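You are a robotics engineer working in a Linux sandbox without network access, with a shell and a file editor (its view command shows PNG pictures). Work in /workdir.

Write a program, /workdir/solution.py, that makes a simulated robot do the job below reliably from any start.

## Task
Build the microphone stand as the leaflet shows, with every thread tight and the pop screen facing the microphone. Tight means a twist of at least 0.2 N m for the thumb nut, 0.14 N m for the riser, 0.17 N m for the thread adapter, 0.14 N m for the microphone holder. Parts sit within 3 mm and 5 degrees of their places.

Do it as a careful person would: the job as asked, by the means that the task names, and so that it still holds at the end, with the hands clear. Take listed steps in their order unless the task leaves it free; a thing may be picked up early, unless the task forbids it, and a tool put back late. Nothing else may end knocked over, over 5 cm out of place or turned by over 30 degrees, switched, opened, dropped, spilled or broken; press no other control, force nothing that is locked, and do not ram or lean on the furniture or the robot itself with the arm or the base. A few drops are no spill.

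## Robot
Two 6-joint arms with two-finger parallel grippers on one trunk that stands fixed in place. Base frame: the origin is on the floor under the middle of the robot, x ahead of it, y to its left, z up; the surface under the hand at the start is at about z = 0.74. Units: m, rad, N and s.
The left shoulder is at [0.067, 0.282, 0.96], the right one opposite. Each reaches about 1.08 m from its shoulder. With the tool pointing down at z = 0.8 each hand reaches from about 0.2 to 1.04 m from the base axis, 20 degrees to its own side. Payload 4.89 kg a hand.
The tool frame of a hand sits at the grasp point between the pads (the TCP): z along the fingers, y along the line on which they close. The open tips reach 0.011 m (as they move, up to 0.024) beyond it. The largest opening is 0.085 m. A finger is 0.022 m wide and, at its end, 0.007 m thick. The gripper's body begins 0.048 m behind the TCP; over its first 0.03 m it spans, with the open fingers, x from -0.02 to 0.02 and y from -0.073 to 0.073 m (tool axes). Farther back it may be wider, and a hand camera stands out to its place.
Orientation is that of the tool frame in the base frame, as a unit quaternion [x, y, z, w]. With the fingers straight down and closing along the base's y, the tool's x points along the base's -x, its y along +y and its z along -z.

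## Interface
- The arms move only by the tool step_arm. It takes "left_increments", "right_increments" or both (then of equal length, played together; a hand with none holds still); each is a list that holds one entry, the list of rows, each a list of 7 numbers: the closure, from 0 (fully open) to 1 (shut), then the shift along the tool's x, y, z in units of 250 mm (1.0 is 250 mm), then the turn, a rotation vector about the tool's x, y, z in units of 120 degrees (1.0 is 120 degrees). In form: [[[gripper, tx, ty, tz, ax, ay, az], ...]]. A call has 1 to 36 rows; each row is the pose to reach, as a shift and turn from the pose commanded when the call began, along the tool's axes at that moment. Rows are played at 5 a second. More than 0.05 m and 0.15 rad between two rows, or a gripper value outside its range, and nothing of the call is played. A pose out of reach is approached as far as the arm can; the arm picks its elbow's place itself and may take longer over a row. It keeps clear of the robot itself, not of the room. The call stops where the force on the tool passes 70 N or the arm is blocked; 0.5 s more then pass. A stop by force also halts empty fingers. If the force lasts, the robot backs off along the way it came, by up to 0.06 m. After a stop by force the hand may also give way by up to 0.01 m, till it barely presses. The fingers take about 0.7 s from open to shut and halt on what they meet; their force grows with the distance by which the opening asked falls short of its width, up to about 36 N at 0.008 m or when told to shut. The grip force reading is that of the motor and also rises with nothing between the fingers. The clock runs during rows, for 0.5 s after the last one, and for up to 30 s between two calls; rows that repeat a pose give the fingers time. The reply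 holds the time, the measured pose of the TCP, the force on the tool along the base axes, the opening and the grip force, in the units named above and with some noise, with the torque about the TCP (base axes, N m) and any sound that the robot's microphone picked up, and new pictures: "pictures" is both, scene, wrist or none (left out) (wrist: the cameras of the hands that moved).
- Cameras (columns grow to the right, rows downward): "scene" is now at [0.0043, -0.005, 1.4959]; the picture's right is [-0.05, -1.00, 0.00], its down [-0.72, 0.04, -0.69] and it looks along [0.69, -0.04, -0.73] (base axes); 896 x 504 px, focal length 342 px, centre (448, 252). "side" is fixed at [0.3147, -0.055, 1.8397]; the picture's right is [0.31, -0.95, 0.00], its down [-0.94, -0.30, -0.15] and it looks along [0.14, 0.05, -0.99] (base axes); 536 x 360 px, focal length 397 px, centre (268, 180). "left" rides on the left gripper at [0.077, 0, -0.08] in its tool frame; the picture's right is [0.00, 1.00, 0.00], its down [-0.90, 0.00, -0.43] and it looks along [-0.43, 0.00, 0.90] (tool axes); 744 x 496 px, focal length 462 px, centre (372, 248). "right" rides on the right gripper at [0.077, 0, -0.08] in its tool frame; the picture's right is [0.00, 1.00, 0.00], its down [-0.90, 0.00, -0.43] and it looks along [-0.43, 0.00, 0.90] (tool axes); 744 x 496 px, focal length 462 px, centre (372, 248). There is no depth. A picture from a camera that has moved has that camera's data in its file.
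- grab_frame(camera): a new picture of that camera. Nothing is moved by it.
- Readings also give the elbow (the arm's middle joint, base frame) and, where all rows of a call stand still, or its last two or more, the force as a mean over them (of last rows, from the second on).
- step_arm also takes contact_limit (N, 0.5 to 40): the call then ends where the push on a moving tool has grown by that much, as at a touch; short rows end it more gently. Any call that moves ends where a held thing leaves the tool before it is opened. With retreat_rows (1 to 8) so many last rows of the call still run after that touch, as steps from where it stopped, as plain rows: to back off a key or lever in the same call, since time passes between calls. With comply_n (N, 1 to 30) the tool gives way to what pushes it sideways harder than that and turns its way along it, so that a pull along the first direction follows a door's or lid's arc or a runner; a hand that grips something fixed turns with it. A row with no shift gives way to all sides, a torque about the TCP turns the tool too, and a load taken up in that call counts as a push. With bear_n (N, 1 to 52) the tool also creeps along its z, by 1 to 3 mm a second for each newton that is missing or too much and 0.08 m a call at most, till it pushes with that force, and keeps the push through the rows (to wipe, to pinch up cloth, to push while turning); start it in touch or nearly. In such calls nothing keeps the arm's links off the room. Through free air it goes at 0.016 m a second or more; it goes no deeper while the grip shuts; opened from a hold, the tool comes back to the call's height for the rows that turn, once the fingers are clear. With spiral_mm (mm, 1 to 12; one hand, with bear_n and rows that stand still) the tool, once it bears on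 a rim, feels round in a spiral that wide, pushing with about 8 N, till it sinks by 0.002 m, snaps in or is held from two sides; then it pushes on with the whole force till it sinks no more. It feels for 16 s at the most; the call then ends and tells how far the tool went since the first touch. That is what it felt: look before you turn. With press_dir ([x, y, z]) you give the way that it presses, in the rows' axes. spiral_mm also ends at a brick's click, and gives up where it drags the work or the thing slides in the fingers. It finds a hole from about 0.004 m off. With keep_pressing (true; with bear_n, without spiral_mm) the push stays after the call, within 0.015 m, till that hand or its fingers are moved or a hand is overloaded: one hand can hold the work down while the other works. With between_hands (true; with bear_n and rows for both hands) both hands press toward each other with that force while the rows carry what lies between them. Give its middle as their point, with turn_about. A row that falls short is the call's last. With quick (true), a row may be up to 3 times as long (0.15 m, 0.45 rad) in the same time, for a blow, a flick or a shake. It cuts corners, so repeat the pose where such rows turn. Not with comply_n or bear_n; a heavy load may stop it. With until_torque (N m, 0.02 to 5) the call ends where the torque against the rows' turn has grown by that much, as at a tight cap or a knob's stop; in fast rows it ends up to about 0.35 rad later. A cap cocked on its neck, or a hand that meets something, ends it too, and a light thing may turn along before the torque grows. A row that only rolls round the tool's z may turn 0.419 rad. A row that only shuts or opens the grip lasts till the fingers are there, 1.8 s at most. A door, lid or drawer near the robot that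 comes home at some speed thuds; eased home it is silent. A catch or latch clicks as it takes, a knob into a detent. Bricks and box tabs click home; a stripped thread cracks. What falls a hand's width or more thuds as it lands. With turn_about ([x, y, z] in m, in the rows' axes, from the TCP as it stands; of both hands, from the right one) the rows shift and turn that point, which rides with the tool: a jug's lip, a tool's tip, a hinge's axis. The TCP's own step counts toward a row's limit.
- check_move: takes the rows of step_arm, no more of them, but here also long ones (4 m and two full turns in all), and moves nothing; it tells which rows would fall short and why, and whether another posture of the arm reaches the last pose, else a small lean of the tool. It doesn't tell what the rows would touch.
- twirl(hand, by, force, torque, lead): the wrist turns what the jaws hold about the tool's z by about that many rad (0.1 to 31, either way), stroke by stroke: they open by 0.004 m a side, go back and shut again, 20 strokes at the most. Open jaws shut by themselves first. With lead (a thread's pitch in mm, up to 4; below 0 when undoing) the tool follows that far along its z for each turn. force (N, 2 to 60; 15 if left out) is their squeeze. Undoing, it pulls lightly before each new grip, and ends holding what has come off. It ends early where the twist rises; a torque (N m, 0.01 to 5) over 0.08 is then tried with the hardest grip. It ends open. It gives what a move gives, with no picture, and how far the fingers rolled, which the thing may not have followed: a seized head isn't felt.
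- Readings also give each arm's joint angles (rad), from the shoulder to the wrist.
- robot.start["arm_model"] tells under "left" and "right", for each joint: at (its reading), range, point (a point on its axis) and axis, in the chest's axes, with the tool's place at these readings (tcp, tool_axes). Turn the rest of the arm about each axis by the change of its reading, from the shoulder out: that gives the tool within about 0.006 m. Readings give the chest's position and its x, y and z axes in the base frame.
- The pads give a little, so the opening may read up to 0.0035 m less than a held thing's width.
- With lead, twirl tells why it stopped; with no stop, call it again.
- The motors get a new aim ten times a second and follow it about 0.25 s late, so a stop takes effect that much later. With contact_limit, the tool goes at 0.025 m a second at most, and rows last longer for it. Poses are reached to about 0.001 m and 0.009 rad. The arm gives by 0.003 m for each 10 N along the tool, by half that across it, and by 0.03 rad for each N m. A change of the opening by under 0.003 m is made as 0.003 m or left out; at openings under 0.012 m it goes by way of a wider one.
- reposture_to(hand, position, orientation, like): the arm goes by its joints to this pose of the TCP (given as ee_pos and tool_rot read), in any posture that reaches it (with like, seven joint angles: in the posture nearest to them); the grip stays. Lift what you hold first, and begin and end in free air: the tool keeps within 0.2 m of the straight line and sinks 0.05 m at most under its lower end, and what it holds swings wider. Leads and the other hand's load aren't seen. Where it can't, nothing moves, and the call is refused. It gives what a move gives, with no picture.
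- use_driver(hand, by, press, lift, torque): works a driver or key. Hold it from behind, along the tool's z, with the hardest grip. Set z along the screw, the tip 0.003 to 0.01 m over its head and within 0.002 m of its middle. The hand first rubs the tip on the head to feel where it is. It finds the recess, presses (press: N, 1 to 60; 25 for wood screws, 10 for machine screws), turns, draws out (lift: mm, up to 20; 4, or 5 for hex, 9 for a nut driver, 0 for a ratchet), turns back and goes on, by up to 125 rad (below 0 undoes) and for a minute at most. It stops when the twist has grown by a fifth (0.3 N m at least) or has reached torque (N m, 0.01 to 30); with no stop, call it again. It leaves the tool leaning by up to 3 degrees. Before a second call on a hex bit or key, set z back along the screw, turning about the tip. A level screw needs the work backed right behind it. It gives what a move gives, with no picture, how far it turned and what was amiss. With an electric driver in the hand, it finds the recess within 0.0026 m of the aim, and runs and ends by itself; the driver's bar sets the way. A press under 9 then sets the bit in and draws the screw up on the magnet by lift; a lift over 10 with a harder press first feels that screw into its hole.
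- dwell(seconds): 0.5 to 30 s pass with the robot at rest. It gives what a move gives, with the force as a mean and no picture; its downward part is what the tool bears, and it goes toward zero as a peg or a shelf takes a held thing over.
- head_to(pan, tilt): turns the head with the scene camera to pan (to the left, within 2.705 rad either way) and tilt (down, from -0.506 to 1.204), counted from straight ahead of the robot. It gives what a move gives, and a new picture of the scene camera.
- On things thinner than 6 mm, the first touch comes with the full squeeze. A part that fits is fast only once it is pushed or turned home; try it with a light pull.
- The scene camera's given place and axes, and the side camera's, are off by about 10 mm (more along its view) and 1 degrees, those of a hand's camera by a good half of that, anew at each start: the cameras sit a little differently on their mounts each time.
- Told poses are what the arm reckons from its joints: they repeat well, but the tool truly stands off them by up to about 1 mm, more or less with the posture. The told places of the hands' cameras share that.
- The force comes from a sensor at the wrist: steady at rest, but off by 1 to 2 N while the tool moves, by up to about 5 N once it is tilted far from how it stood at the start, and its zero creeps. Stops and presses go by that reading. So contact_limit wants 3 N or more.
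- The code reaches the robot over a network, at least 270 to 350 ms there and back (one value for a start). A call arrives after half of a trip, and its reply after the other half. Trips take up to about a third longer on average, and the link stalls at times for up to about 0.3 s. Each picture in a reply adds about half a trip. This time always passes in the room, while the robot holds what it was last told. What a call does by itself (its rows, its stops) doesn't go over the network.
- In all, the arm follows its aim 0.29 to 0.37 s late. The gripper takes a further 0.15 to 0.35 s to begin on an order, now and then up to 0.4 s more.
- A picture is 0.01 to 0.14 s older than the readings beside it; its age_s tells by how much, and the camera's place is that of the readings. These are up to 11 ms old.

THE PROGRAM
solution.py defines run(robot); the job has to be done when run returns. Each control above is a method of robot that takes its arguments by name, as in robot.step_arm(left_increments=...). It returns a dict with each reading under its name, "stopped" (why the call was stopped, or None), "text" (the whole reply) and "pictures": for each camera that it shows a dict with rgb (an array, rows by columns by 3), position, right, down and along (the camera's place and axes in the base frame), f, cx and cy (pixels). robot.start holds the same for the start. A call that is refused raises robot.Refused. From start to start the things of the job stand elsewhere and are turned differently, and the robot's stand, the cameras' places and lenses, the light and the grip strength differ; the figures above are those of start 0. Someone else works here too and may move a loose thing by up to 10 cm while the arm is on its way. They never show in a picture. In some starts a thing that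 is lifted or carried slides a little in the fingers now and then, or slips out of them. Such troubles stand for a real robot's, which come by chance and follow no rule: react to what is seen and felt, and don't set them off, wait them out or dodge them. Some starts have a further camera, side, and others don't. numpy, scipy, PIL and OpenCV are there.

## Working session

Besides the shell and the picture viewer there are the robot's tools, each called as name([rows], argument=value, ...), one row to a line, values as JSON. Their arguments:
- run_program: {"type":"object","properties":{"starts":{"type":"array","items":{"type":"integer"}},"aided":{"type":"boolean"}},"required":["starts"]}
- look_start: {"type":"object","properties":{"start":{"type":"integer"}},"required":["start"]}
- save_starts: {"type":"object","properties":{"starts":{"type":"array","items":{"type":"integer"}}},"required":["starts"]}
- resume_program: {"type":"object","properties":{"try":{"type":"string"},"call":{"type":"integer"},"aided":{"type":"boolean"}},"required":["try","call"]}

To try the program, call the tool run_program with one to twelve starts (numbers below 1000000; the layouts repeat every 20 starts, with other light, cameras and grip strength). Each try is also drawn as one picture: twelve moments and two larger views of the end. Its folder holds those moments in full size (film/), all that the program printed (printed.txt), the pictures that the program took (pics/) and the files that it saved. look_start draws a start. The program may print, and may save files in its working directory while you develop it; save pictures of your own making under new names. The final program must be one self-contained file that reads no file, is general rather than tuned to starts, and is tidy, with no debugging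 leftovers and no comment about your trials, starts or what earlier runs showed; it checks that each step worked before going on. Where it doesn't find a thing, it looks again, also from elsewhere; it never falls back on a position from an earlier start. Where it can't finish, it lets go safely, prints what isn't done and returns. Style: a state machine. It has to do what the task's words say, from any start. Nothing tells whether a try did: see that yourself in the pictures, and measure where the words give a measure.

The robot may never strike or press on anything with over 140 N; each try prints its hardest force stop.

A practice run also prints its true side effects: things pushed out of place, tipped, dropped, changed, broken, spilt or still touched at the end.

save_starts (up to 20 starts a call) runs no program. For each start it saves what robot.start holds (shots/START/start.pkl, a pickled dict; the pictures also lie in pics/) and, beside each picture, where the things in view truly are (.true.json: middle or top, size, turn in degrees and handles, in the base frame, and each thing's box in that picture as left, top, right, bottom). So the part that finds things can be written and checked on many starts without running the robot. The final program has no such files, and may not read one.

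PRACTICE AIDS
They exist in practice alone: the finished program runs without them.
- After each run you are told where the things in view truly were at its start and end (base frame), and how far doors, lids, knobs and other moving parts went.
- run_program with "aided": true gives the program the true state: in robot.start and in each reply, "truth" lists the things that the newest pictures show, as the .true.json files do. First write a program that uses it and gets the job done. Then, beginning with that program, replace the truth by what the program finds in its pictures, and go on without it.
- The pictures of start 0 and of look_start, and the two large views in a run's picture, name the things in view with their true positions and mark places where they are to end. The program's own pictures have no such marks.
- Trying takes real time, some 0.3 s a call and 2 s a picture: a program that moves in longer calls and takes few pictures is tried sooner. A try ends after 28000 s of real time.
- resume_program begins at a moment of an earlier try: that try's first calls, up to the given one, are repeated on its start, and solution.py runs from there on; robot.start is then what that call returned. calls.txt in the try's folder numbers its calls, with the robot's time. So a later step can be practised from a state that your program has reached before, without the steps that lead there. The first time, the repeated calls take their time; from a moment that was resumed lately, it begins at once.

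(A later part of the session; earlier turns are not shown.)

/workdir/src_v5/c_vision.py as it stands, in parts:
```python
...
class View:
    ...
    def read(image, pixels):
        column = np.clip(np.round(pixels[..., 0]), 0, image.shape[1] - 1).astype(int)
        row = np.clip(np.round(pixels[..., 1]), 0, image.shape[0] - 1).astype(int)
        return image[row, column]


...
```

```bash
cd /workdir && cat > t37.py <<'E'
import glob,re,sys
import numpy as np
from collections import defaultdict
rows=defaultdict(list)
for f in sorted(glob.glob('runs/*/log.txt')):
    L=open(f).read().split('\n')
    for i,l in enumerate(L):
        m=re.match(r'#\d+ t\d+ PICK (\w) (\d+):(.*?) ',l)
        if m:
            blk=[]
            for x in L[i+1:]:
                if x.startswith('#') or x.startswith('!!'): break
                blk.append(x)
            g=[k for k,x in enumerate(blk) if x.strip().startswith('grip') and float(x.split()[3])>10]
            if not g or g[0]+1>=len(blk): continue
            try:
                f0=np.array(re.findall(r'\[(.*?)\]',blk[g[0]])[-1].split(),float); f1=np.array(re.findall(r'\[(.*?)\]',blk[g[0]+1])[-1].split(),float)
            except Exception: continue
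            pre=[x for x in blk[:g[0]] if x.strip().startswith('feel')]
            rows[blk[0].split()[1][:3]].append((f.split('/')[1],blk[0].strip()[:75],f0,f1))
for k,v in rows.items():
    d=np.array([b[3][2]-b[2][2] for b in v]); z=np.array([b[3][2] for b in v])
    print(k,len(v),'dFz pct',np.percentile(d,[0,2,50,98,100]).round(1),'Fz',np.percentile(z,[0,2,50,98,100]).round(1))
for r in rows['pop']: print(*r)
E
python3 t37.py; cat src/b_parts.py
```

```text
pop 164 dFz pct [-6.1 -2.2 -1.4 -0.5 -0.3] Fz [-8.4 -2.3 -1.   0.6  2.7]
bus 85 dFz pct [-3.2 -3.  -0.7  0.   0.3] Fz [-1.6 -1.5 -0.3  0.6  1. ]
pla 72 dFz pct [-6.2 -4.  -1.7 -1.  -1. ] Fz [-2.5 -2.4 -1.2 -0.4 -0.4]
was 192 dFz pct [-7.8 -5.5 -0.9  0.3  0.7] Fz [-1.8 -1.6 -0.4  0.7  1.1]
mic 65 dFz pct [-4.8 -4.2 -1.9 -1.2 -0.8] Fz [-3.9 -3.2 -1.6  0.5  1.5]
ris 121 dFz pct [-4.8 -4.6 -1.1 -0.2 -0.1] Fz [-2.5 -2.4 -0.7  1.8  2.3]
ada 56 dFz pct [-3.7 -2.1 -1.2 -0.5  0. ] Fz [-2.5 -2.1 -0.9  1.   2.5]
col 91 dFz pct [-6.1 -6.  -0.7  0.3  0.5] Fz [-1.7 -1.6 -0.5  1.2  1.7]
win 60 dFz pct [-3.3 -3.1 -0.8  0.2  0.3] Fz [-2.9 -2.  -0.4  1.   3.1]
hol 50 dFz pct [-3.2 -3.1 -0.8 -0.4 -0.4] Fz [-3.  -2.1 -0.6  1.1  2.5]
nut 206 dFz pct [-4.7 -3.8 -1.2 -0.3  0.1] Fz [-2.8 -2.3 -0.8  0.6  1.6]
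012_start0 plan pop:0@0.698,-0.250/80 cost 0.4 lean 0 roll -1.5 open 20 tip 210.0 [ 0.2 -0.3  0.6] [ 0.2 -0.2 -0.7]
012_start0 plan pop:2@0.557,-0.095/72 cost 0.3 lean 2 roll 0.5 open 20 tip 210.0 [-0.1  0.2  0.1] [ 0.2 -0.1 -1. ]
012_start0 plan pop:2@0.557,-0.095/42 cost 0.3 lean 2 roll 0.5 open 20 tip 210.0 [-0.8  0.1  0.1] [ 0.  -0.2 -0.7]
012_start0 plan pop:0@0.553,-0.094/75 cost 0.3 lean 0 roll 0.5 open 20 tip 210.0 [ 0.4 -0.1  0.1] [ 0.2  0.2 -0.9]
012_start0 plan pop:2@0.553,-0.098/73 cost 0.4 lean 2 roll 0.5 open 20 tip 210.0 [-0.1 -0.1  0.1] [-0.1  0.3 -0.9]
012_start0 plan pop:2@0.548,-0.095/50 cost 0.4 lean 2 roll 0.5 open 20 tip 210.0 [0.1 0.2 0.6] [ 0.1 -0.1 -1.2]
012_start0 plan pop:1@0.556,-0.095/75 cost 0.3 lean 1 roll 0.5 open 20 tip 210.0 [ 0.1  0.2 -0.2] [-0.5  0.5 -0.7]
012_start0 plan pop:2@0.552,-0.096/57 cost 0.4 lean 2 roll 0.5 open 20 tip 210.0 [ 0.1 -0.3  0.4] [ 0.2  0.  -0.7]
012_start0 plan pop:2@0.549,-0.093/76 cost 0.3 lean 2 roll 0.5 open 20 tip 210.0 [-0.2 -0.2  0. ] [-0.2  0.  -0.9]
012_start1 plan pop:0@0.751,-0.249/75 cost 0.3 lean 0 roll -1.5 open 20 tip 210.0 [-0.7 -0.3  0.6] [-0.5 -0.1 -0.9]
012_start1 plan pop:86@0.611,-0.247/60 cost 6.6 lean 24 roll 0.0 open 23 tip 59.4 -> 0 [ 0.3 -0.1  0.9] [ 0.1 -0.1 -0.1]
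012_start11 plan pop:0@0.758,-0.253/75 cost 0.4 lean 0 roll -1.5 open 20 tip 210.0 [-0.4 -0.3  0. ] [ 0.  -0.2 -0.9]
012_start11 plan pop:2@0.687,-0.076/70 cost 0.4 lean 2 roll 0.4 open 20 tip 210.0 [-0.3 -0.5  0.2] [ 0.2 -0.4 -1. ]
012_start11 plan pop:0@0.687,-0.072/70 cost 0.3 lean 0 roll 0.4 open 20 tip 210.0 [ 0.  -0.5  0. ] [-0.2 -0.3 -1.2]
012_start11 plan pop:2@0.683,-0.073/70 cost 0.3 lean 2 roll 0.4 open 20 tip 210.0 [0.2 0.1 0.3] [ 0.2 -0.1 -1. ]
012_start11 plan pop:2@0.683,-0.071/42 cost 0.3 lean 2 roll 0.4 open 20 tip 210.0 [ 1.2 -0.1  0.3] [-0.1  0.4 -1.2]
012_start11 plan pop:3@0.687,-0.076/83 cost 0.4 lean 3 roll 0.4 open 20 tip 210.0 [0.2 0.4 0.2] [-0.2 -0.6 -1. ]
012_start11 plan pop:2@0.683,-0.071/69 cost 0.3 lean 2 roll 0.4 open 20 tip 210.0 [ 0.4 -0.8  0.3] [ 0.3 -0.2 -1.4]
012_start11 plan pop:0@0.687,-0.072/69 cost 0.3 lean 0 roll 0.4 open 20 tip 210.0 [ 0.2 -0.9  0.4] [ 0.  0. -1.]
012_start11 plan pop:2@0.690,-0.072/70 cost 0.3 lean 2 roll 0.4 open 20 tip 210.0 [ 0.  -0.5  0.4] [ 0.1 -0.4 -1. ]
012_start17 plan pop:0@0.602,-0.242/80 cost 0.3 lean 0 roll 1.5 open 20 tip 210.0 [-0.2  0.1  0.6] [ 0.4  0.  -0.9]
012_start17 plan pop:1@0.449,-0.081/65 cost 0.3 lean 1 roll 0.1 open 20 tip 210.0 [ 0.6 -0.2  0.6] [ 0.   0.  -1.2]
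012_start17 plan pop:2@0.601,-0.239/78 cost 0.3 lean 2 roll -0.0 open 20 tip 210.0 [0.1 0.1 0.4] [ 0.   0.  -1.1]
012_start17 plan pop:2@0.448,-0.078/87 cost 0.3 lean 2 roll 0.2 open 20 tip 210.0 [0.  0.  0.4] [-0.2  0.  -1. ]
012_start17 plan pop:2@0.456,-0.075/62 cost 0.3 lean 2 roll 0.1 open 20 tip 210.0 [0.1 0.6 0.5] [-0.2  0.1 -0.9]
012_start17 plan pop:2@0.449,-0.080/80 cost 0.3 lean 2 roll 0.1 open 20 tip 210.0 [ 0.2 -0.1  0.8] [-0.4 -0.1 -0.6]
012_start17 plan pop:2@0.456,-0.075/73 cost 0.3 lean 2 roll 0.1 open 20 tip 210.0 [0.1 0.2 0.7] [-0.3 -0.2 -0.8]
012_start17 plan pop:2@0.454,-0.081/61 cost 0.4 lean 2 roll 0.2 open 20 tip 210.0 [-0.1  0.7  0.6] [ 0.4  0.2 -1.2]
012_start17 plan pop:1@0.454,-0.080/76 cost 0.3 lean 1 roll 0.1 open 20 tip 210.0 [ 0.1 -0.1  0. ] [ 0.3 -0.3 -1.1]
012_start17 plan pop:2@0.457,-0.077/82 cost 0.3 lean 2 roll 0.1 open 20 tip 210.0 [ 0.2 -0.4  0.3] [ 0.1 -0.2 -1.3]
012_start2 plan pop:0@0.705,-0.257/84 cost 0.4 lean 0 roll -1.6 open 20 tip 210.0 [-0.1 -0.2  0.8] [-0.1  0.2 -0.8]
012_start3 plan pop:0@0.650,-0.150/85 cost 0.4 lean 0 roll -1.3 open 20 tip 210.0 [-0.3  0.   0.7] [ 0.  -0.3 -0.9]
012_start4 plan pop:0@0.809,-0.262/73 cost 0.4 lean 0 roll -1.5 open 20 tip 210.0 [-0.9 -0.5  0.9] [ 0.1  0.2 -0.9]
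012_start4 plan pop:88@0.816,-0.293/71 cost 1.5 lean 28 roll 0.4 open 28 tip 63.8 -> 0 [1.  3.3 3.4] [-1.1  1.2 -0.8]
012_start4 plan pop:2@0.812,-0.264/72 cost 0.5 lean 2 roll -1.5 open 20 tip 210.0 [-1.2  0.1  0.1] [-0.9  0.8 -0.6]
012_start5 plan pop:0@0.748,-0.192/84 cost 0.4 lean 0 roll -1.5 open 20 tip 210.0 [ 0.2 -0.2  0. ] [-0.1  0.3 -1.1]
012_start5 plan pop:2@0.567,-0.063/73 cost 0.3 lean 2 roll 0.5 open 20 tip 210.0 [-0.1  0.2 -0.1] [-0.1  0.1 -1.2]
012_start5 plan pop:0@0.562,-0.063/78 cost 0.3 lean 0 roll 0.5 open 20 tip 210.0 [-0.1  0.2  0. ] [ 0.3  0.4 -1.8]
012_start5 plan pop:0@0.562,-0.063/78 cost 0.3 lean 0 roll 0.6 open 20 tip 210.0 [-0.3  0.4 -0.2] [-0.2  0.4 -1.2]
012_start5 plan pop:0@0.562,-0.062/79 cost 0.3 lean 0 roll 0.5 open 20 tip 210.0 [0.3 0.1 0.4] [ 0.2  0.3 -1.1]
012_start5 plan pop:2@0.567,-0.063/78 cost 0.3 lean 2 roll 0.6 open 20 tip 210.0 [-0.2  0.4 -0.2] [-0.5  0.3 -1.5]
012_start5 plan pop:2@0.558,-0.061/78 cost 0.3 lean 2 roll 0.6 open 20 tip 210.0 [ 0.8  0.4 -0.1] [-0.4  0.  -1.4]
012_start5 plan pop:0@0.562,-0.063/78 cost 0.3 lean 0 roll 0.6 open 20 tip 210.0 [ 0.4  0.1 -0.5] [ 0.5  0.2 -1.9]
012_start5 plan pop:2@0.565,-0.060/60 cost 0.4 lean 2 roll 0.6 open 20 tip 210.0 [0.3 0.8 0. ] [ 0.3 -0.2 -1.6]
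012_start6 plan pop:0@0.796,-0.260/74 cost 0.4 lean 0 roll 1.6 open 20 tip 210.0 [-0.5  0.9  0.6] [ 0.6  0.  -1.2]
012_start6 plan pop:84@0.652,-0.197/71 cost 1.8 lean 27 roll -0.3 open 28 tip 79.4 ->  [ 0.2 -1.  -1.2] [ 0.7 -0.8 -1.9]
012_start6 plan pop:0@0.795,-0.260/70 cost 0.3 lean 0 roll -0.0 open 20 tip 210.0 [ 0.  -0.4  0. ] [ 0.4  0.5 -0.4]
013_start0 plan pop:0@0.698,-0.250/79 cost 0.4 lean 0 roll -1.5 open 20 tip 210.0 [-0.5  0.   0. ] [ 0.   0.1 -1.3]
013_start0 plan pop:0@0.553,-0.094/74 cost 0.3 lean 0 roll 0.5 open 20 tip 210.0 [0.2 0.3 0.3] [ 0.1  0.3 -1. ]
013_start0 plan pop:0@0.553,-0.094/75 cost 0.3 lean 0 roll 0.5 open 20 tip 210.0 [-0.2 -0.1  0. ] [-0.4 -0.2 -1. ]
013_start0 plan pop:0@0.554,-0.094/74 cost 0.3 lean 0 roll 0.5 open 20 tip 210.0 [0.1 0.4 0.6] [ 0.   0.  -0.8]
013_start0 plan pop:0@0.554,-0.094/73 cost 0.3 lean 0 roll 0.5 open 20 tip 210.0 [0.1 0.2 0.7] [-0.2  0.2 -1. ]
013_start17 plan pop:0@0.602,-0.241/81 cost 0.3 lean 0 roll 1.5 open 20 tip 210.0 [0.1 0.  0.6] [ 0.2  0.  -1.1]
013_start17 plan pop:0@0.452,-0.077/76 cost 0.3 lean 0 roll 0.2 open 20 tip 210.0 [-0.2  0.1  0.8] [ 0.1  0.1 -1. ]
013_start17 plan pop:0@0.452,-0.077/73 cost 0.3 lean 0 roll 0.2 open 20 tip 210.0 [-0.3 -0.2  0.9] [-0.1  0.1 -0.9]
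013_start17 plan pop:0@0.453,-0.077/87 cost 0.3 lean 0 roll 0.2 open 20 tip 210.0 [-0.2  0.1  0.2] [ 0.   0.  -0.9]
014_start17 plan pop:0@0.602,-0.242/80 cost 0.3 lean 0 roll 1.5 open 20 tip 210.0 [0.4 0.1 0.2] [ 0.2 -0.3 -1. ]
014_start17 plan pop:2@0.454,-0.081/69 cost 0.4 lean 2 roll 0.1 open 20 tip 210.0 [-0.5  2.5  0.4] [-0.1 -0.1 -1.3]
014_start17 plan pop:0@0.452,-0.077/87 cost 0.3 lean 0 roll 0.2 open 20 tip 210.0 [ 0.3 -0.1  0.4] [ 0.1  0.4 -1.2]
014_start17 plan pop:0@0.453,-0.077/85 cost 0.3 lean 0 roll 0.2 open 20 tip 210.0 [0.  0.  0.6] [-0.1 -0.1 -1.5]
014_start17 plan pop:0@0.452,-0.076/81 cost 0.3 lean 0 roll 0.1 open 20 tip 210.0 [0.2 0.1 0.3] [-0.1  0.  -1.2]
014_start17 plan pop:0@0.452,-0.077/85 cost 0.3 lean 0 roll 0.2 open 20 tip 210.0 [0.  0.2 0.3] [ 0.3  0.  -1.1]
014_start17 plan pop:2@0.451,-0.073/43 cost 0.4 lean 2 roll 0.2 open 20 tip 210.0 [ 0.5 -1.9  0.6] [-0.2 -0.2 -1.2]
014_start17 plan pop:0@0.452,-0.076/87 cost 0.3 lean 0 roll 0.2 open 20 tip 210.0 [-0.3 -0.8  0.2] [ 0.1 -0.7 -1.1]
014_start17 plan pop:0@0.452,-0.077/73 cost 0.3 lean 0 roll 0.2 open 20 tip 210.0 [ 0.3 -1.   0.2] [ 0.3 -0.5 -1.2]
015_start0 plan pop:0@0.698,-0.250/79 cost 0.4 lean 0 roll -1.5 open 20 tip 210.0 [0.2 0.  0.2] [ 0.5 -0.5 -0.6]
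015_start0 plan pop:0@0.553,-0.094/73 cost 0.3 lean 0 roll 0.5 open 20 tip 210.0 [ 0.1  0.1 -0.1] [ 0.   0.3 -1. ]
015_start0 plan pop:0@0.553,-0.094/73 cost 0.3 lean 0 roll 0.5 open 20 tip 210.0 [ 0.  -0.3  0.2] [ 0.3  0.2 -0.9]
015_start0 plan pop:0@0.554,-0.094/74 cost 0.3 lean 0 roll 0.5 open 20 tip 210.0 [-0.4  0.1  0.5] [ 0.2  0.1 -1. ]
015_start0 plan pop:0@0.553,-0.094/72 cost 0.3 lean 0 roll 0.5 open 20 tip 210.0 [ 0.4 -0.4 -0.1] [-0.2  0.4 -0.6]
015_start0 plan pop:2@0.552,-0.098/53 cost 0.4 lean 2 roll 0.5 open 20 tip 210.0 [0.4 1.3 0.4] [-0.2  0.3 -0.9]
015_start0 plan pop:0@0.553,-0.094/75 cost 0.3 lean 0 roll 0.5 open 20 tip 210.0 [0.5 0.  0.1] [ 0.4  0.2 -0.8]
015_start0 plan pop:0@0.553,-0.094/72 cost 0.3 lean 0 roll 0.5 open 20 tip 210.0 [0.2 0.3 0.4] [-0.3  0.2 -1.2]
015_start0 plan pop:0@0.553,-0.094/73 cost 0.3 lean 0 roll 0.5 open 20 tip 210.0 [0.1 0.3 0.3] [-0.3  0.3 -1. ]
015_start11 plan pop:0@0.758,-0.253/76 cost 0.4 lean 0 roll -1.5 open 20 tip 210.0 [-0.3  0.1  0.4] [-0.1 -0.4 -1.1]
015_start11 plan pop:0@0.688,-0.072/61 cost 0.3 lean 0 roll 0.4 open 20 tip 210.0 [0.  0.1 0.6] [-0.5  0.2 -0.8]
015_start11 plan pop:0@0.688,-0.072/63 cost 0.3 lean 0 roll 0.4 open 20 tip 210.0 [ 0.7 -0.7  0. ] [ 0.1 -0.1 -0.8]
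015_start11 plan pop:0@0.687,-0.072/69 cost 0.3 lean 0 roll 0.4 open 20 tip 210.0 [ 0.3 -0.5  0.4] [ 0.2 -0.4 -0.9]
015_start11 plan pop:0@0.688,-0.072/62 cost 0.3 lean 0 roll 0.4 open 20 tip 210.0 [ 0.6 -1.   0.2] [ 0.2 -0.2 -0.8]
015_start11 plan pop:0@0.688,-0.072/61 cost 0.3 lean 0 roll 0.4 open 20 tip 210.0 [-0.2 -0.8  0.8] [ 0.1 -1.1 -1.2]
015_start11 plan pop:0@0.687,-0.072/69 cost 0.3 lean 0 roll 0.4 open 20 tip 210.0 [ 0.1 -0.8  0.2] [ 0.3 -0.9 -0.6]
015_start11 plan pop:0@0.688,-0.072/67 cost 0.3 lean 0 roll 0.4 open 20 tip 210.0 [-0.1 -1.1  0.4] [ 0.2 -0.8 -0.9]
015_start11 plan pop:0@0.688,-0.072/63 cost 0.3 lean 0 roll 0.4 open 20 tip 210.0 [ 0.  -1.3  0.1] [ 0.4 -1.1 -0.7]
015_start17 plan pop:0@0.601,-0.242/79 cost 0.3 lean 0 roll 1.5 open 20 tip 210.0 [-0.1 -0.2  0.8] [-0.3  0.1 -1. ]
015_start17 plan pop:0@0.453,-0.076/72 cost 0.3 lean 0 roll 0.2 open 20 tip 210.0 [-0.4 -0.2  0.1] [-0.2 -0.1 -0.7]
015_start17 plan pop:0@0.453,-0.077/71 cost 0.3 lean 0 roll 0.2 open 20 tip 210.0 [-0.1  0.   0.7] [-0.1  0.  -1. ]
015_start17 plan pop:0@0.453,-0.077/88 cost 0.3 lean 0 roll 0.2 open 20 tip 210.0 [-0.2  0.3  1. ] [ 0.1  0.2 -1. ]
015_start17 plan pop:0@0.452,-0.077/83 cost 0.3 lean 0 roll 0.2 open 20 tip 210.0 [0.  0.1 0.4] [ 0.2 -0.1 -1.1]
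015_start17 plan pop:0@0.452,-0.076/82 cost 0.3 lean 0 roll 0.2 open 20 tip 210.0 [-0.2 -0.2  0.8] [-0.1 -0.1 -1.1]
015_start17 plan pop:0@0.453,-0.077/72 cost 0.3 lean 0 roll 0.2 open 20 tip 210.0 [ 0.4 -0.4  0.5] [ 0.1 -0.2 -1. ]
015_start17 plan pop:0@0.453,-0.076/73 cost 0.3 lean 0 roll 0.2 open 20 tip 210.0 [-0.1 -0.3  0. ] [ 0.1  0.  -1.1]
015_start17 plan pop:0@0.453,-0.077/71 cost 0.3 lean 0 roll 0.2 open 20 tip 210.0 [-0.3 -1.   0.5] [-0.1 -0.5 -1.3]
015_start7 plan pop:0@0.591,-0.268/75 cost 0.4 lean 0 roll -1.5 open 20 tip 210.0 [ 0.6 -0.2  1. ] [ 0.3 -0.3 -0.8]
015_start7 plan pop:0@0.552,-0.106/61 cost 0.3 lean 0 roll 0.7 open 20 tip 210.0 [ 0.3 -0.4  1.5] [ 0.2 -0.6 -0.9]
015_start7 plan pop:0@0.552,-0.105/61 cost 0.3 lean 0 roll 0.7 open 20 tip 210.0 [-1.  -0.1  1. ] [-0.6 -0.4 -1.2]
015_start7 plan pop:0@0.552,-0.106/67 cost 0.3 lean 0 roll 0.7 open 20 tip 210.0 [0.4 0.2 0.4] [-0.4 -0.5 -0.3]
015_start7 plan pop:0@0.552,-0.105/67 cost 0.3 lean 0 roll 0.7 open 20 tip 210.0 [-0.2 -0.3  0.7] [-0.5  0.3 -0.8]
015_start7 plan pop:0@0.552,-0.105/68 cost 0.3 lean 0 roll 0.7 open 20 tip 210.0 [0.2 0.4 0.4] [ 0.1  0.  -1.2]
015_start7 plan pop:0@0.552,-0.105/66 cost 0.3 lean 0 roll 0.7 open 20 tip 210.0 [-0.3 -0.3  0.6] [ 0.2  0.3 -0.4]
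015_start7 plan pop:0@0.552,-0.105/62 cost 0.3 lean 0 roll 0.7 open 20 tip 210.0 [-0.1 -0.3  1.2] [ 0.4  0.3 -0.2]
015_start7 plan pop:0@0.552,-0.105/62 cost 0.3 lean 0 roll 0.7 open 20 tip 210.0 [0.2 0.2 0.6] [-0.6  0.3 -0.6]
015_start9 plan pop:0@0.901,-0.250/72 cost 0.5 lean 40 roll 0.2 open 28 tip 56.6 -> 0. [ 0.4 -2.3 -0.9] [ 0.1 -2.3 -2.4]
015_start9 plan pop:2@0.904,-0.250/72 cost 0.5 lean 38 roll 0.1 open 28 tip 80.0 -> 0. [ 0.2 -2.4 -0.6] [ 0.3 -2.8 -2.2]
015_start9 plan pop:0@0.901,-0.250/75 cost 0.5 lean 40 roll -0.0 open 28 tip 80.0 -> 0 [-0.4 -2.5 -1.3] [ 0.3 -2.9 -1.6]
015_start9 plan pop:1@0.899,-0.250/73 cost 1.0 lean 7 roll -1.6 open 20 tip 210.8 [-0.2 -0.3  0.9] [ 0.1  0.1 -0.6]
015_start9 plan pop:0@0.739,-0.089/68 cost 0.3 lean 0 roll -0.0 open 20 tip 210.0 [-0.2  0.2  0.9] [-0.5  0.1 -0.5]
015_start9 plan pop:0@0.739,-0.090/69 cost 0.3 lean 0 roll -0.0 open 20 tip 210.0 [ 0.1 -0.5  0.6] [ 0.2  0.2 -0.5]
015_start9 plan pop:0@0.739,-0.089/68 cost 0.3 lean 0 roll -0.0 open 20 tip 210.0 [ 0.2 -0.5  0.4] [ 0.  -0.2 -1. ]
015_start9 plan pop:0@0.739,-0.089/71 cost 0.3 lean 0 roll -0.0 open 20 tip 210.0 [0.1 0.2 0.1] [ 0.5  0.2 -0.6]
015_start9 plan pop:0@0.739,-0.090/68 cost 0.3 lean 0 roll -0.0 open 20 tip 210.0 [0.2 0.  0.9] [ 0.1  0.7 -1. ]
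015_start9 plan pop:0@0.739,-0.089/69 cost 0.3 lean 0 roll -0.0 open 20 tip 210.0 [0.  0.  0.2] [ 0.3 -0.4 -0.6]
015_start9 plan pop:0@0.739,-0.089/72 cost 0.3 lean 0 roll -0.0 open 20 tip 210.0 [ 0.1 -0.1  0.8] [ 0.4 -0.1 -0.7]
015_start9 plan pop:0@0.739,-0.089/68 cost 0.3 lean 0 roll -0.0 open 20 tip 210.0 [-0.1  0.6  0.9] [ 0.1  0.  -0.4]
016_start21 plan pop:0@0.751,-0.250/78 cost 0.3 lean 0 roll -1.5 open 20 tip 210.0 [-0.1 -0.5  1.6] [ 0.4 -0.5  0.4]
016_start24 plan pop:0@0.810,-0.263/81 cost 0.4 lean 0 roll -1.5 open 20 tip 210.0 [-0.8  0.1 -0.8] [-0.6 -0.4 -1.1]
016_start25 plan pop:0@0.748,-0.193/81 cost 0.4 lean 0 roll -1.5 open 20 tip 210.0 [ 0.7 -0.5  0.6] [ 0.4  0.1 -0.9]
016_start27 plan pop:0@0.591,-0.267/79 cost 0.4 lean 0 roll -1.5 open 20 tip 210.0 [-0.9  0.2  0.5] [-0.9  0.2 -0.8]
016_start29 plan pop:0@0.900,-0.250/82 cost 0.5 lean 40 roll -0.0 open 28 tip 56.6 -> 0 [-4.9  1.6  0.3] [-2.1  1.2 -1. ]
016_start29 plan pop:0@0.900,-0.250/80 cost 0.5 lean 40 roll -0.1 open 28 tip 56.6 -> 0 [-2.3  1.2  0. ] [-2.   1.1 -1. ]
016_start29 plan pop:1@0.901,-0.248/84 cost 0.5 lean 40 roll -0.1 open 28 tip 80.0 -> 0 [-2.5  1.2  0.3] [-1.4  1.1 -0.8]
016_start29 plan pop:2@0.904,-0.250/80 cost 0.5 lean 38 roll 0.1 open 28 tip 80.0 -> 0. [-1.8  2.2 -0.1] [-1.9  1.5 -1.5]
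016_start29 plan pop:2@0.904,-0.250/80 cost 0.5 lean 38 roll 0.1 open 28 tip 80.0 -> 0. [-2.4  1.3 -0.1] [-2.3  1.7 -1.3]
016_start29 plan pop:0@0.901,-0.251/90 cost 0.5 lean 40 roll -0.1 open 28 tip 56.6 -> 0 [-2.6  1.   0.1] [-2.7  1.5 -0.9]
016_start29 plan pop:0@0.901,-0.250/85 cost 0.5 lean 40 roll -0.0 open 28 tip 56.6 -> 0 [-2.4  0.9 -0.3] [-2.3  1.4 -1.5]
016_start29 plan pop:2@0.901,-0.253/81 cost 0.5 lean 39 roll 0.5 open 28 tip 56.6 -> 0. [-2.5  1.3  0. ] [-2.1  1.3 -1.3]
016_start29 plan pop:2@0.901,-0.253/85 cost 0.5 lean 39 roll 0.5 open 28 tip 56.6 -> 0. [-2.8  2.   0.6] [-2.   1.7 -0.8]
016_start29 plan pop:1@0.903,-0.255/79 cost 0.5 lean 39 roll 0.5 open 28 tip 56.6 -> 0. [-2.4  1.6  0.4] [-2.1  1.5 -1. ]
016_start29 plan pop:0@0.904,-0.254/82 cost 0.5 lean 40 roll -0.0 open 28 tip 80.0 -> 0 [-2.3  0.6  0.2] [-2.2  1.2 -1.1]
016_start29 plan pop:1@0.907,-0.254/80 cost 0.5 lean 39 roll 0.1 open 28 tip 80.0 -> 0. [-2.2  1.8  0.7] [-2.   1.4 -1.4]
016_start29 plan pop:2@0.905,-0.258/84 cost 0.5 lean 39 roll 0.6 open 28 tip 56.6 -> 0. [-2.4  0.5  0.8] [-1.8  1.8 -0.7]
016_start29 plan pop:1@0.902,-0.254/82 cost 1.0 lean 7 roll -1.6 open 20 tip 210.8 [-0.4  0.7  2. ] [-0.9  0.5  0.7]
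016_start32 plan pop:0@0.659,-0.251/73 cost 0.4 lean 0 roll -1.5 open 20 tip 210.0 [0.1 0.4 0.1] [-0.7  0.4 -1.2]
016_start33 plan pop:0@0.754,-0.219/81 cost 0.4 lean 0 roll -1.4 open 20 tip 210.0 [ 0.8 -0.1 -2.2] [ 1.4 -0.4 -3.4]
017_start23 plan pop:0@0.649,-0.150/81 cost 0.4 lean 0 roll -1.3 open 20 tip 210.0 [ 0.4 -1.   0.6] [-0.1 -1.  -0.8]
017_start31 plan pop:0@0.757,-0.251/82 cost 0.4 lean 0 roll -1.5 open 20 tip 210.0 [-0.8 -0.9  0.4] [-0.9 -0.4 -1.3]
017_start35 plan pop:0@0.651,-0.151/81 cost 0.4 lean 0 roll -1.3 open 20 tip 210.0 [-1.3 -0.4  0.3] [-1.1 -0.1 -1. ]
017_start36 plan pop:0@0.707,-0.140/78 cost 0.4 lean 40 roll 0.1 open 28 tip 56.6 [ 2.1 -1.  -0.5] [ 2.3 -0.6 -1.3]
017_start37 plan pop:0@0.602,-0.242/82 cost 0.3 lean 0 roll 1.5 open 20 tip 210.0 [-1.6 -0.4  0.3] [-1.6 -1.1 -1.4]
017_start38 plan pop:0@0.650,-0.250/85 cost 0.4 lean 0 roll -1.5 open 20 tip 210.0 [ 0.6 -0.2 -0.4] [ 0.9 -0.5 -1.7]
017_start42 plan pop:0@0.706,-0.258/79 cost 0.8 lean 50 roll -2.6 open 28 tip 81.5 [-0.8 -1.1  1.7] [-0.6 -0.9  0. ]
017_start44 plan pop:0@0.809,-0.263/83 cost 0.4 lean 0 roll -1.5 open 20 tip 210.0 [-0.1 -0.1  0.2] [ 0.4 -0.2 -1.5]
017_start46 plan pop:0@0.796,-0.261/75 cost 0.4 lean 0 roll 1.6 open 20 tip 210.0 [-0.9  0.   1. ] [-1.6  0.1 -0.6]
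017_start49 plan pop:0@0.899,-0.250/76 cost 0.3 lean 0 roll -1.5 open 20 tip 210.0 [1.3 1.9 1.4] [1.2 1.3 0. ]
018_start20 plan pop:0@0.698,-0.250/83 cost 0.4 lean 0 roll -1.5 open 20 tip 210.0 [0.2 0.7 1.6] [ 1.3  0.1 -0.2]
018_start20 plan pop:93@0.533,-0.256/73 cost 2.3 lean 35 roll -0.3 open 23 tip 74.6 [0.8 1.2 0.9] [1.6 0.5 0.4]
018_start39 plan pop:0@0.638,-0.249/80 cost 0.3 lean 0 roll 1.5 open 20 tip 210.0 [-0.5 -0.5 -0.6] [-0.1 -0.3 -1.2]
018_start41 plan pop:0@0.750,-0.251/82 cost 0.3 lean 0 roll -1.5 open 20 tip 210.0 [-0.7  0.4  1. ] [-0.2 -0.1 -0.3]
018_start41 plan pop:93@0.579,-0.270/69 cost 1.5 lean 53 roll -2.5 open 28 tip 82.9 [-0.9  0.9  1.9] [-1.1  0.1  0.3]
018_start43 plan pop:0@0.650,-0.149/85 cost 0.4 lean 0 roll -1.4 open 20 tip 210.0 [0.4 0.3 0.4] [ 0.8  0.1 -1. ]
018_start43 plan pop:0@0.650,-0.150/90 cost 0.4 lean 0 roll -1.4 open 20 tip 210.0 [0.3 0.2 0.6] [ 0.7  0.2 -0.9]
018_start45 plan pop:0@0.748,-0.193/81 cost 0.4 lean 0 roll -1.5 open 20 tip 210.0 [ 0.7  1.1 -1.7] [ 0.1  0.5 -2.2]
018_start48 plan pop:0@0.654,-0.194/84 cost 0.4 lean 0 roll -1.5 open 20 tip 210.0 [-0.3  0.   1.2] [ 0.1 -0.5  0. ]
018_start48 plan pop:89@0.490,-0.090/79 cost 2.3 lean 32 roll -2.8 open 15 tip 121.8 [1.  0.3 2.4] [ 0.5 -0.1  1.4]
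018_start48 plan pop:0@0.654,-0.194/81 cost 0.4 lean 0 roll -1.4 open 20 tip 210.0 [ 0.4 -0.1  1.2] [ 0.6 -0.7  0.3]
018_start50 plan pop:0@0.690,-0.262/82 cost 0.4 lean 0 roll 1.5 open 20 tip 210.0 [0.3 0.5 0.2] [ 0.1  0.6 -1. ]
018_start50 plan pop:92@0.650,-0.012/82 cost 4.0 lean 34 roll -2.4 open 28 tip 66.8 [ 2.6 -2.1  2.4] [ 2.8 -2.1  1.5]
018_start55 plan pop:0@0.650,-0.150/75 cost 0.4 lean 0 roll -1.3 open 20 tip 210.0 [-1.8  1.9 -0.3] [-2.   2.1 -2. ]
018_start55 plan pop:94@0.550,-0.075/76 cost 1.8 lean 34 roll -0.3 open 28 tip 80.4 [0.7 1.6 1.4] [0.4 1.5 0. ]
020_start60 plan pop:1@0.694,-0.249/75 cost 0.4 lean 1 roll -1.5 open 20 tip 210.0 [-0.7  1.1  0.2] [-0.1  1.  -0.8]
020_start62 plan pop:2@0.709,-0.256/83 cost 0.5 lean 2 roll -1.6 open 20 tip 210.0 [-0.1 -0.1 -2.3] [ 0.9  0.1 -8.4]
020_start63 plan pop:0@0.650,-0.150/79 cost 0.4 lean 0 roll -1.3 open 20 tip 210.0 [-0.3 -0.2  3.3] [-0.9 -0.9  2.7]
020_start65 plan pop:0@0.748,-0.193/83 cost 0.4 lean 0 roll -1.5 open 20 tip 210.0 [-1.2 -0.4  0.9] [-1.2 -0.6 -0.6]
020_start68 plan pop:0@0.654,-0.194/83 cost 0.4 lean 0 roll -1.5 open 20 tip 210.0 [-1.2  0.1  1.1] [-1.2 -0.1 -0.1]
020_start70 plan pop:0@0.690,-0.264/71 cost 0.4 lean 0 roll 1.5 open 20 tip 210.0 [-0.6 -0.9 -1. ] [-1.1 -0.6 -2.3]

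# ------------------------------------------------------------------------------------------------
# The kit, drawn in millimetres
# ------------------------------------------------------------------------------------------------

STUD_ANGLES = np.array([-30, 90, 210]) * DEG
STUDS = [level(angle) * 54 for angle in STUD_ANGLES]
SOCKET = np.array([0, -60, 0])  # for the pop screen, on the base
BLOCK = np.array([85, 30, 9])  # for the pop screen, on its tray
TRAY_HEIGHT = 9 * MM
POST_HEIGHT = 16 * MM
BASE_HEIGHT = 20 * MM
ON_EDGE = turn(EX * np.pi / 2)


def at(x, y, z=0):
    return Pose(np.array([x, y, z]) * MM)


def rectangle(x0, x1, y0, y1):
    return np.array([(x1, y1), (x0, y1), (x0, y0), (x1, y0)])


def ring_shape(outer, inner, height, chamfer, lead):
    return Shape(Lathe([(inner + lead, 0), (outer - chamfer, 0), (outer, chamfer), (outer, height - chamfer),
                        (outer - chamfer, height), (inner + lead, height), (inner, height - lead), (inner, lead)]))


def base_fittings():
    studs = [Lathe([(0, 19), (3.9, 19), (3.9, 61.6), (2.7, 62.8), (0, 62.8)], at(*stud)) for stud in STUDS]
    return *studs, Prism(square(18.8, SOCKET[:2]), 19, 36, [square(7.9, SOCKET[:2])])


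def plate_shape():
    arm, hub = 12.1, 22.1
    root = np.arcsin(arm / hub)
    rim = []
    for angle, stud in zip(STUD_ANGLES, STUDS):
        rim.append(circle(arm, stud[:2], angle - np.pi / 2, angle + np.pi / 2, 16))
        rim.append(circle(hub, (0, 0), angle + root, angle + 120 * DEG - root, 8))
    boss = Lathe([(0, 5), (12.9, 5), (12.9, 19.2), (11.9, 20.2), (3.9, 20.2), (3.9, 26.9), (2.7, 28.1), (0, 28.1)])
    return Shape(Prism(np.concatenate(rim), 0, 6, [circle(4.5, stud[:2], count=20) for stud in STUDS]), boss)


def pop_screen_shape():
    rod = Lathe([(0, 17), (2.9, 17), (2.9, 59.5), (5.8, 59.5), (6.8, 60.5), (6.8, 94), (5.8, 95), (2.9, 95),
                 (2.9, 165), (0, 165)])
    disc = Lathe([(0, -1), (30.5, -1), (30.5, -3), (33, -3), (33.9, -2.1), (33.9, 2.1), (33, 3), (30.5, 3), (30.5, 1),
                  (0, 1)], Pose(UP * 198 * MM, ON_EDGE))
    return Shape(Prism(square(7.4), 0, 18), rod, disc, spacing=1.8 * MM)


def peg(x, y, radius, height):
    return Lathe([(0, 8), (radius, 8), (radius, 8.4 + height), (radius - 0.6, 9 + height), (0, 9 + height)], at(x, y))


def post(x, y):
    return Lathe([(0, 8), (8, 8), (8, 16), (3.4, 16), (3.4, 19.4), (2.8, 20), (0, 20)], at(x, y))


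def washer_tray_shape():
    pegs = [peg(x, y, 3.2, 6) for x in (-105, -50, 5) for y in (-95, -40, 90)]
    posts = [post(x, 25) for x in (-105, -50, 5)] + [post(*(level(a * DEG)[:2] * 54 + [70, 0])) for a in (0, 120, 240)]
    return Shape(Prism(rectangle(-135, 135, -130, 130), 0, 9), *pegs, *posts, spacing=2 * MM)


def tray_block():
    return Prism(square(18.3, BLOCK[:2]), 8, 26.2, [square(8, BLOCK[:2])])


def collar_tray_shape():
    pegs = [peg(-95, -70, 3.8, 7), peg(-95, 70, 3.8, 7), peg(-20, 70, 6.7, 6), post(-95, 0)]
    cup = Lathe([(12.8, 8), (18.8, 8), (18.8, 24), (17.8, 25), (12.8, 25)], at(-20, 0))
    return Shape(Prism(rectangle(-135, 135, -110, 110), 0, 9), *pegs, cup, tray_block(), spacing=2 * MM)


SHAPES = {
    "base": Shape(Lathe([(0, 2), (77.9, 2), (77.9, 16), (74, 19.9), (0, 19.9)]), *base_fittings(), spacing=2 * MM),
    "fittings": Shape(*base_fittings()),
    "block": Shape(tray_block()),
    "bush": ring_shape(11, 4.4, 12.1, 1.3, 1.3),
    "plate": plate_shape(),
    "washer": ring_shape(12, 4.4, 4, 0.5, 0.5),
    "nut": Shape(Lathe([(4.8, 0), (8.3, 0), (8.3, 4.6), (13.1, 4.6), (13.6, 5.1), (13.6, 14.5), (13.1, 15), (4.1, 15),
                        (4.1, 0.7)])),
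    "riser": Shape(Lathe([(4, 0), (11, 0), (11, 7), (11.3, 8), (11.3, 30), (11, 31), (11, 37.8), (4.6, 37.8),
                          (4.6, 50.6), (3.2, 52), (0, 52), (0, 12), (4, 12)])),
    "collar": ring_shape(14.9, 5.2, 5.2, 0.8, 1),
    "adapter": Shape(Lathe([(4.8, 0), (10.5, 0), (11.2, 0.7), (11.2, 17), (10.2, 18), (7.8, 18), (7.8, 23.8), (6.5, 25.1),
                            (0, 25.1), (0, 12), (4.8, 12)])),
    "holder": Shape(Lathe([(8, 0), (12.3, 0), (12.3, 8.3), (16, 14), (16, 36.8), (13.6, 36.8), (12.4, 35.6),
                           (12.4, 13.7), (0, 13.7), (0, 10), (8, 10)])),
    "microphone": Shape(Lathe([(0, 0), (11.8, 0), (11.8, 54), (17, 67.6), (17, 89.8), (13.6, 96.2), (0, 99)]),
                        spacing=2 * MM),
    "windscreen": Shape(Lathe([(17, 0), (23.8, 0), (24.8, 1), (24.8, 29.3), (20.7, 37), (12.6, 42.5), (0, 44), (0, 29),
                               (17, 29)]), spacing=2 * MM),
    "pop screen": pop_screen_shape(),
    "washer tray": washer_tray_shape(),
    "collar tray": collar_tray_shape(),
    "leaflet": Shape(Prism(rectangle(0, 297, -210, 210), -4, 0, frame=Pose(UP * 4 * MM, turn(-EY * 61 * DEG))),
                     Prism(rectangle(5, 150, -210, 210), 0, 4), spacing=5 * MM),
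}


@dataclass(frozen=True)
class Part:
    """How a kind of part looks and is handled, in millimetres."""

    tone: str
    width: float  # between the fingers
    band: tuple  # the heights between which it has that width
    tips: tuple  # heights of the finger tips for a grip from above, best first
    length: float = 0.0  # between its end faces, if it can be held by them
    reversible: bool = False
    torque: float = 0.0  # N m to which its thread is tightened
    pitch: float = 0.0
    squeeze: float = 8  # how far the opening asked falls short of its width
    symmetry: int = 24  # how many of its turns about the upright are tried; all are alike

    @property
    def flat(self):
        """Whether it is so thin that it falls flat by itself when it is let go aslant."""
        return self.band[1] < 5


PARTS = {
    "bush": Part("red", 22, (1.3, 10.8), (3, 5, 7), length=12.1, reversible=True, squeeze=3.5),
    "plate": Part("grey", 26, (7, 19), (8, 11, 14), symmetry=3),
    "washer": Part("grey", 24, (0.5, 3.5), (-1.5, 0.8), reversible=True),
    "nut": Part("brass", 27, (5, 14.5), (4, 6.5, 9), length=15, torque=0.3, pitch=1.25),
    "riser": Part("grey", 22.6, (8, 30), (14, 19, 24), length=52, torque=0.22, pitch=1.25),
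    "collar": Part("blue", 30, (0.8, 4.4), (-1.5, 0.8), reversible=True),
    "adapter": Part("brass", 22.4, (1, 17), (4, 7, 10), length=25.1, torque=0.26, pitch=1.59),
    "holder": Part("grey", 32, (14, 36.8), (15, 20, 26), torque=0.22, pitch=0.94),
    "microphone": Part("grey", 34, (67.6, 89.8), (66, 72, 78)),
    "windscreen": Part("blue", 50, (1, 29), (12, 16, 20), squeeze=5),
    "pop screen": Part("grey", 6.5, (164, 232), (210, 198), symmetry=2),
}
POP_FROM_THE_SIDE = (Part("grey", 13.6, (61, 94), (), symmetry=2), Part("grey", 5.8, (104, 150), (), symmetry=2))


@dataclass(frozen=True, eq=False)
class Step:
    """One part of the leaflet's steps, in millimetres."""

    kind: str
    seat: np.ndarray  # where its underside ends up, in the frame of the base
    entry: float  # how far above its seat it meets what it goes on


def on_studs(kind, height, entry):
    return [Step(kind, stud + UP * height, entry) for stud in STUDS]


STEPS = [
    *on_studs("bush", 20, 43),
    Step("plate", UP * 32, 31),
    *on_studs("bush", 38, 25),
    *on_studs("washer", 50, 13),
    *on_studs("nut", 54, 7.5),
    Step("riser", UP * 52, 4.9),
    Step("collar", UP * 90, 14),
    Step("adapter", UP * 95, 4.8),
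    Step("holder", UP * 113, 2.8),
    Step("microphone", UP * 127.3, 23),
    Step("windscreen", UP * 197, 29),
    Step("pop screen", SOCKET + UP * 20, 16),
]
```

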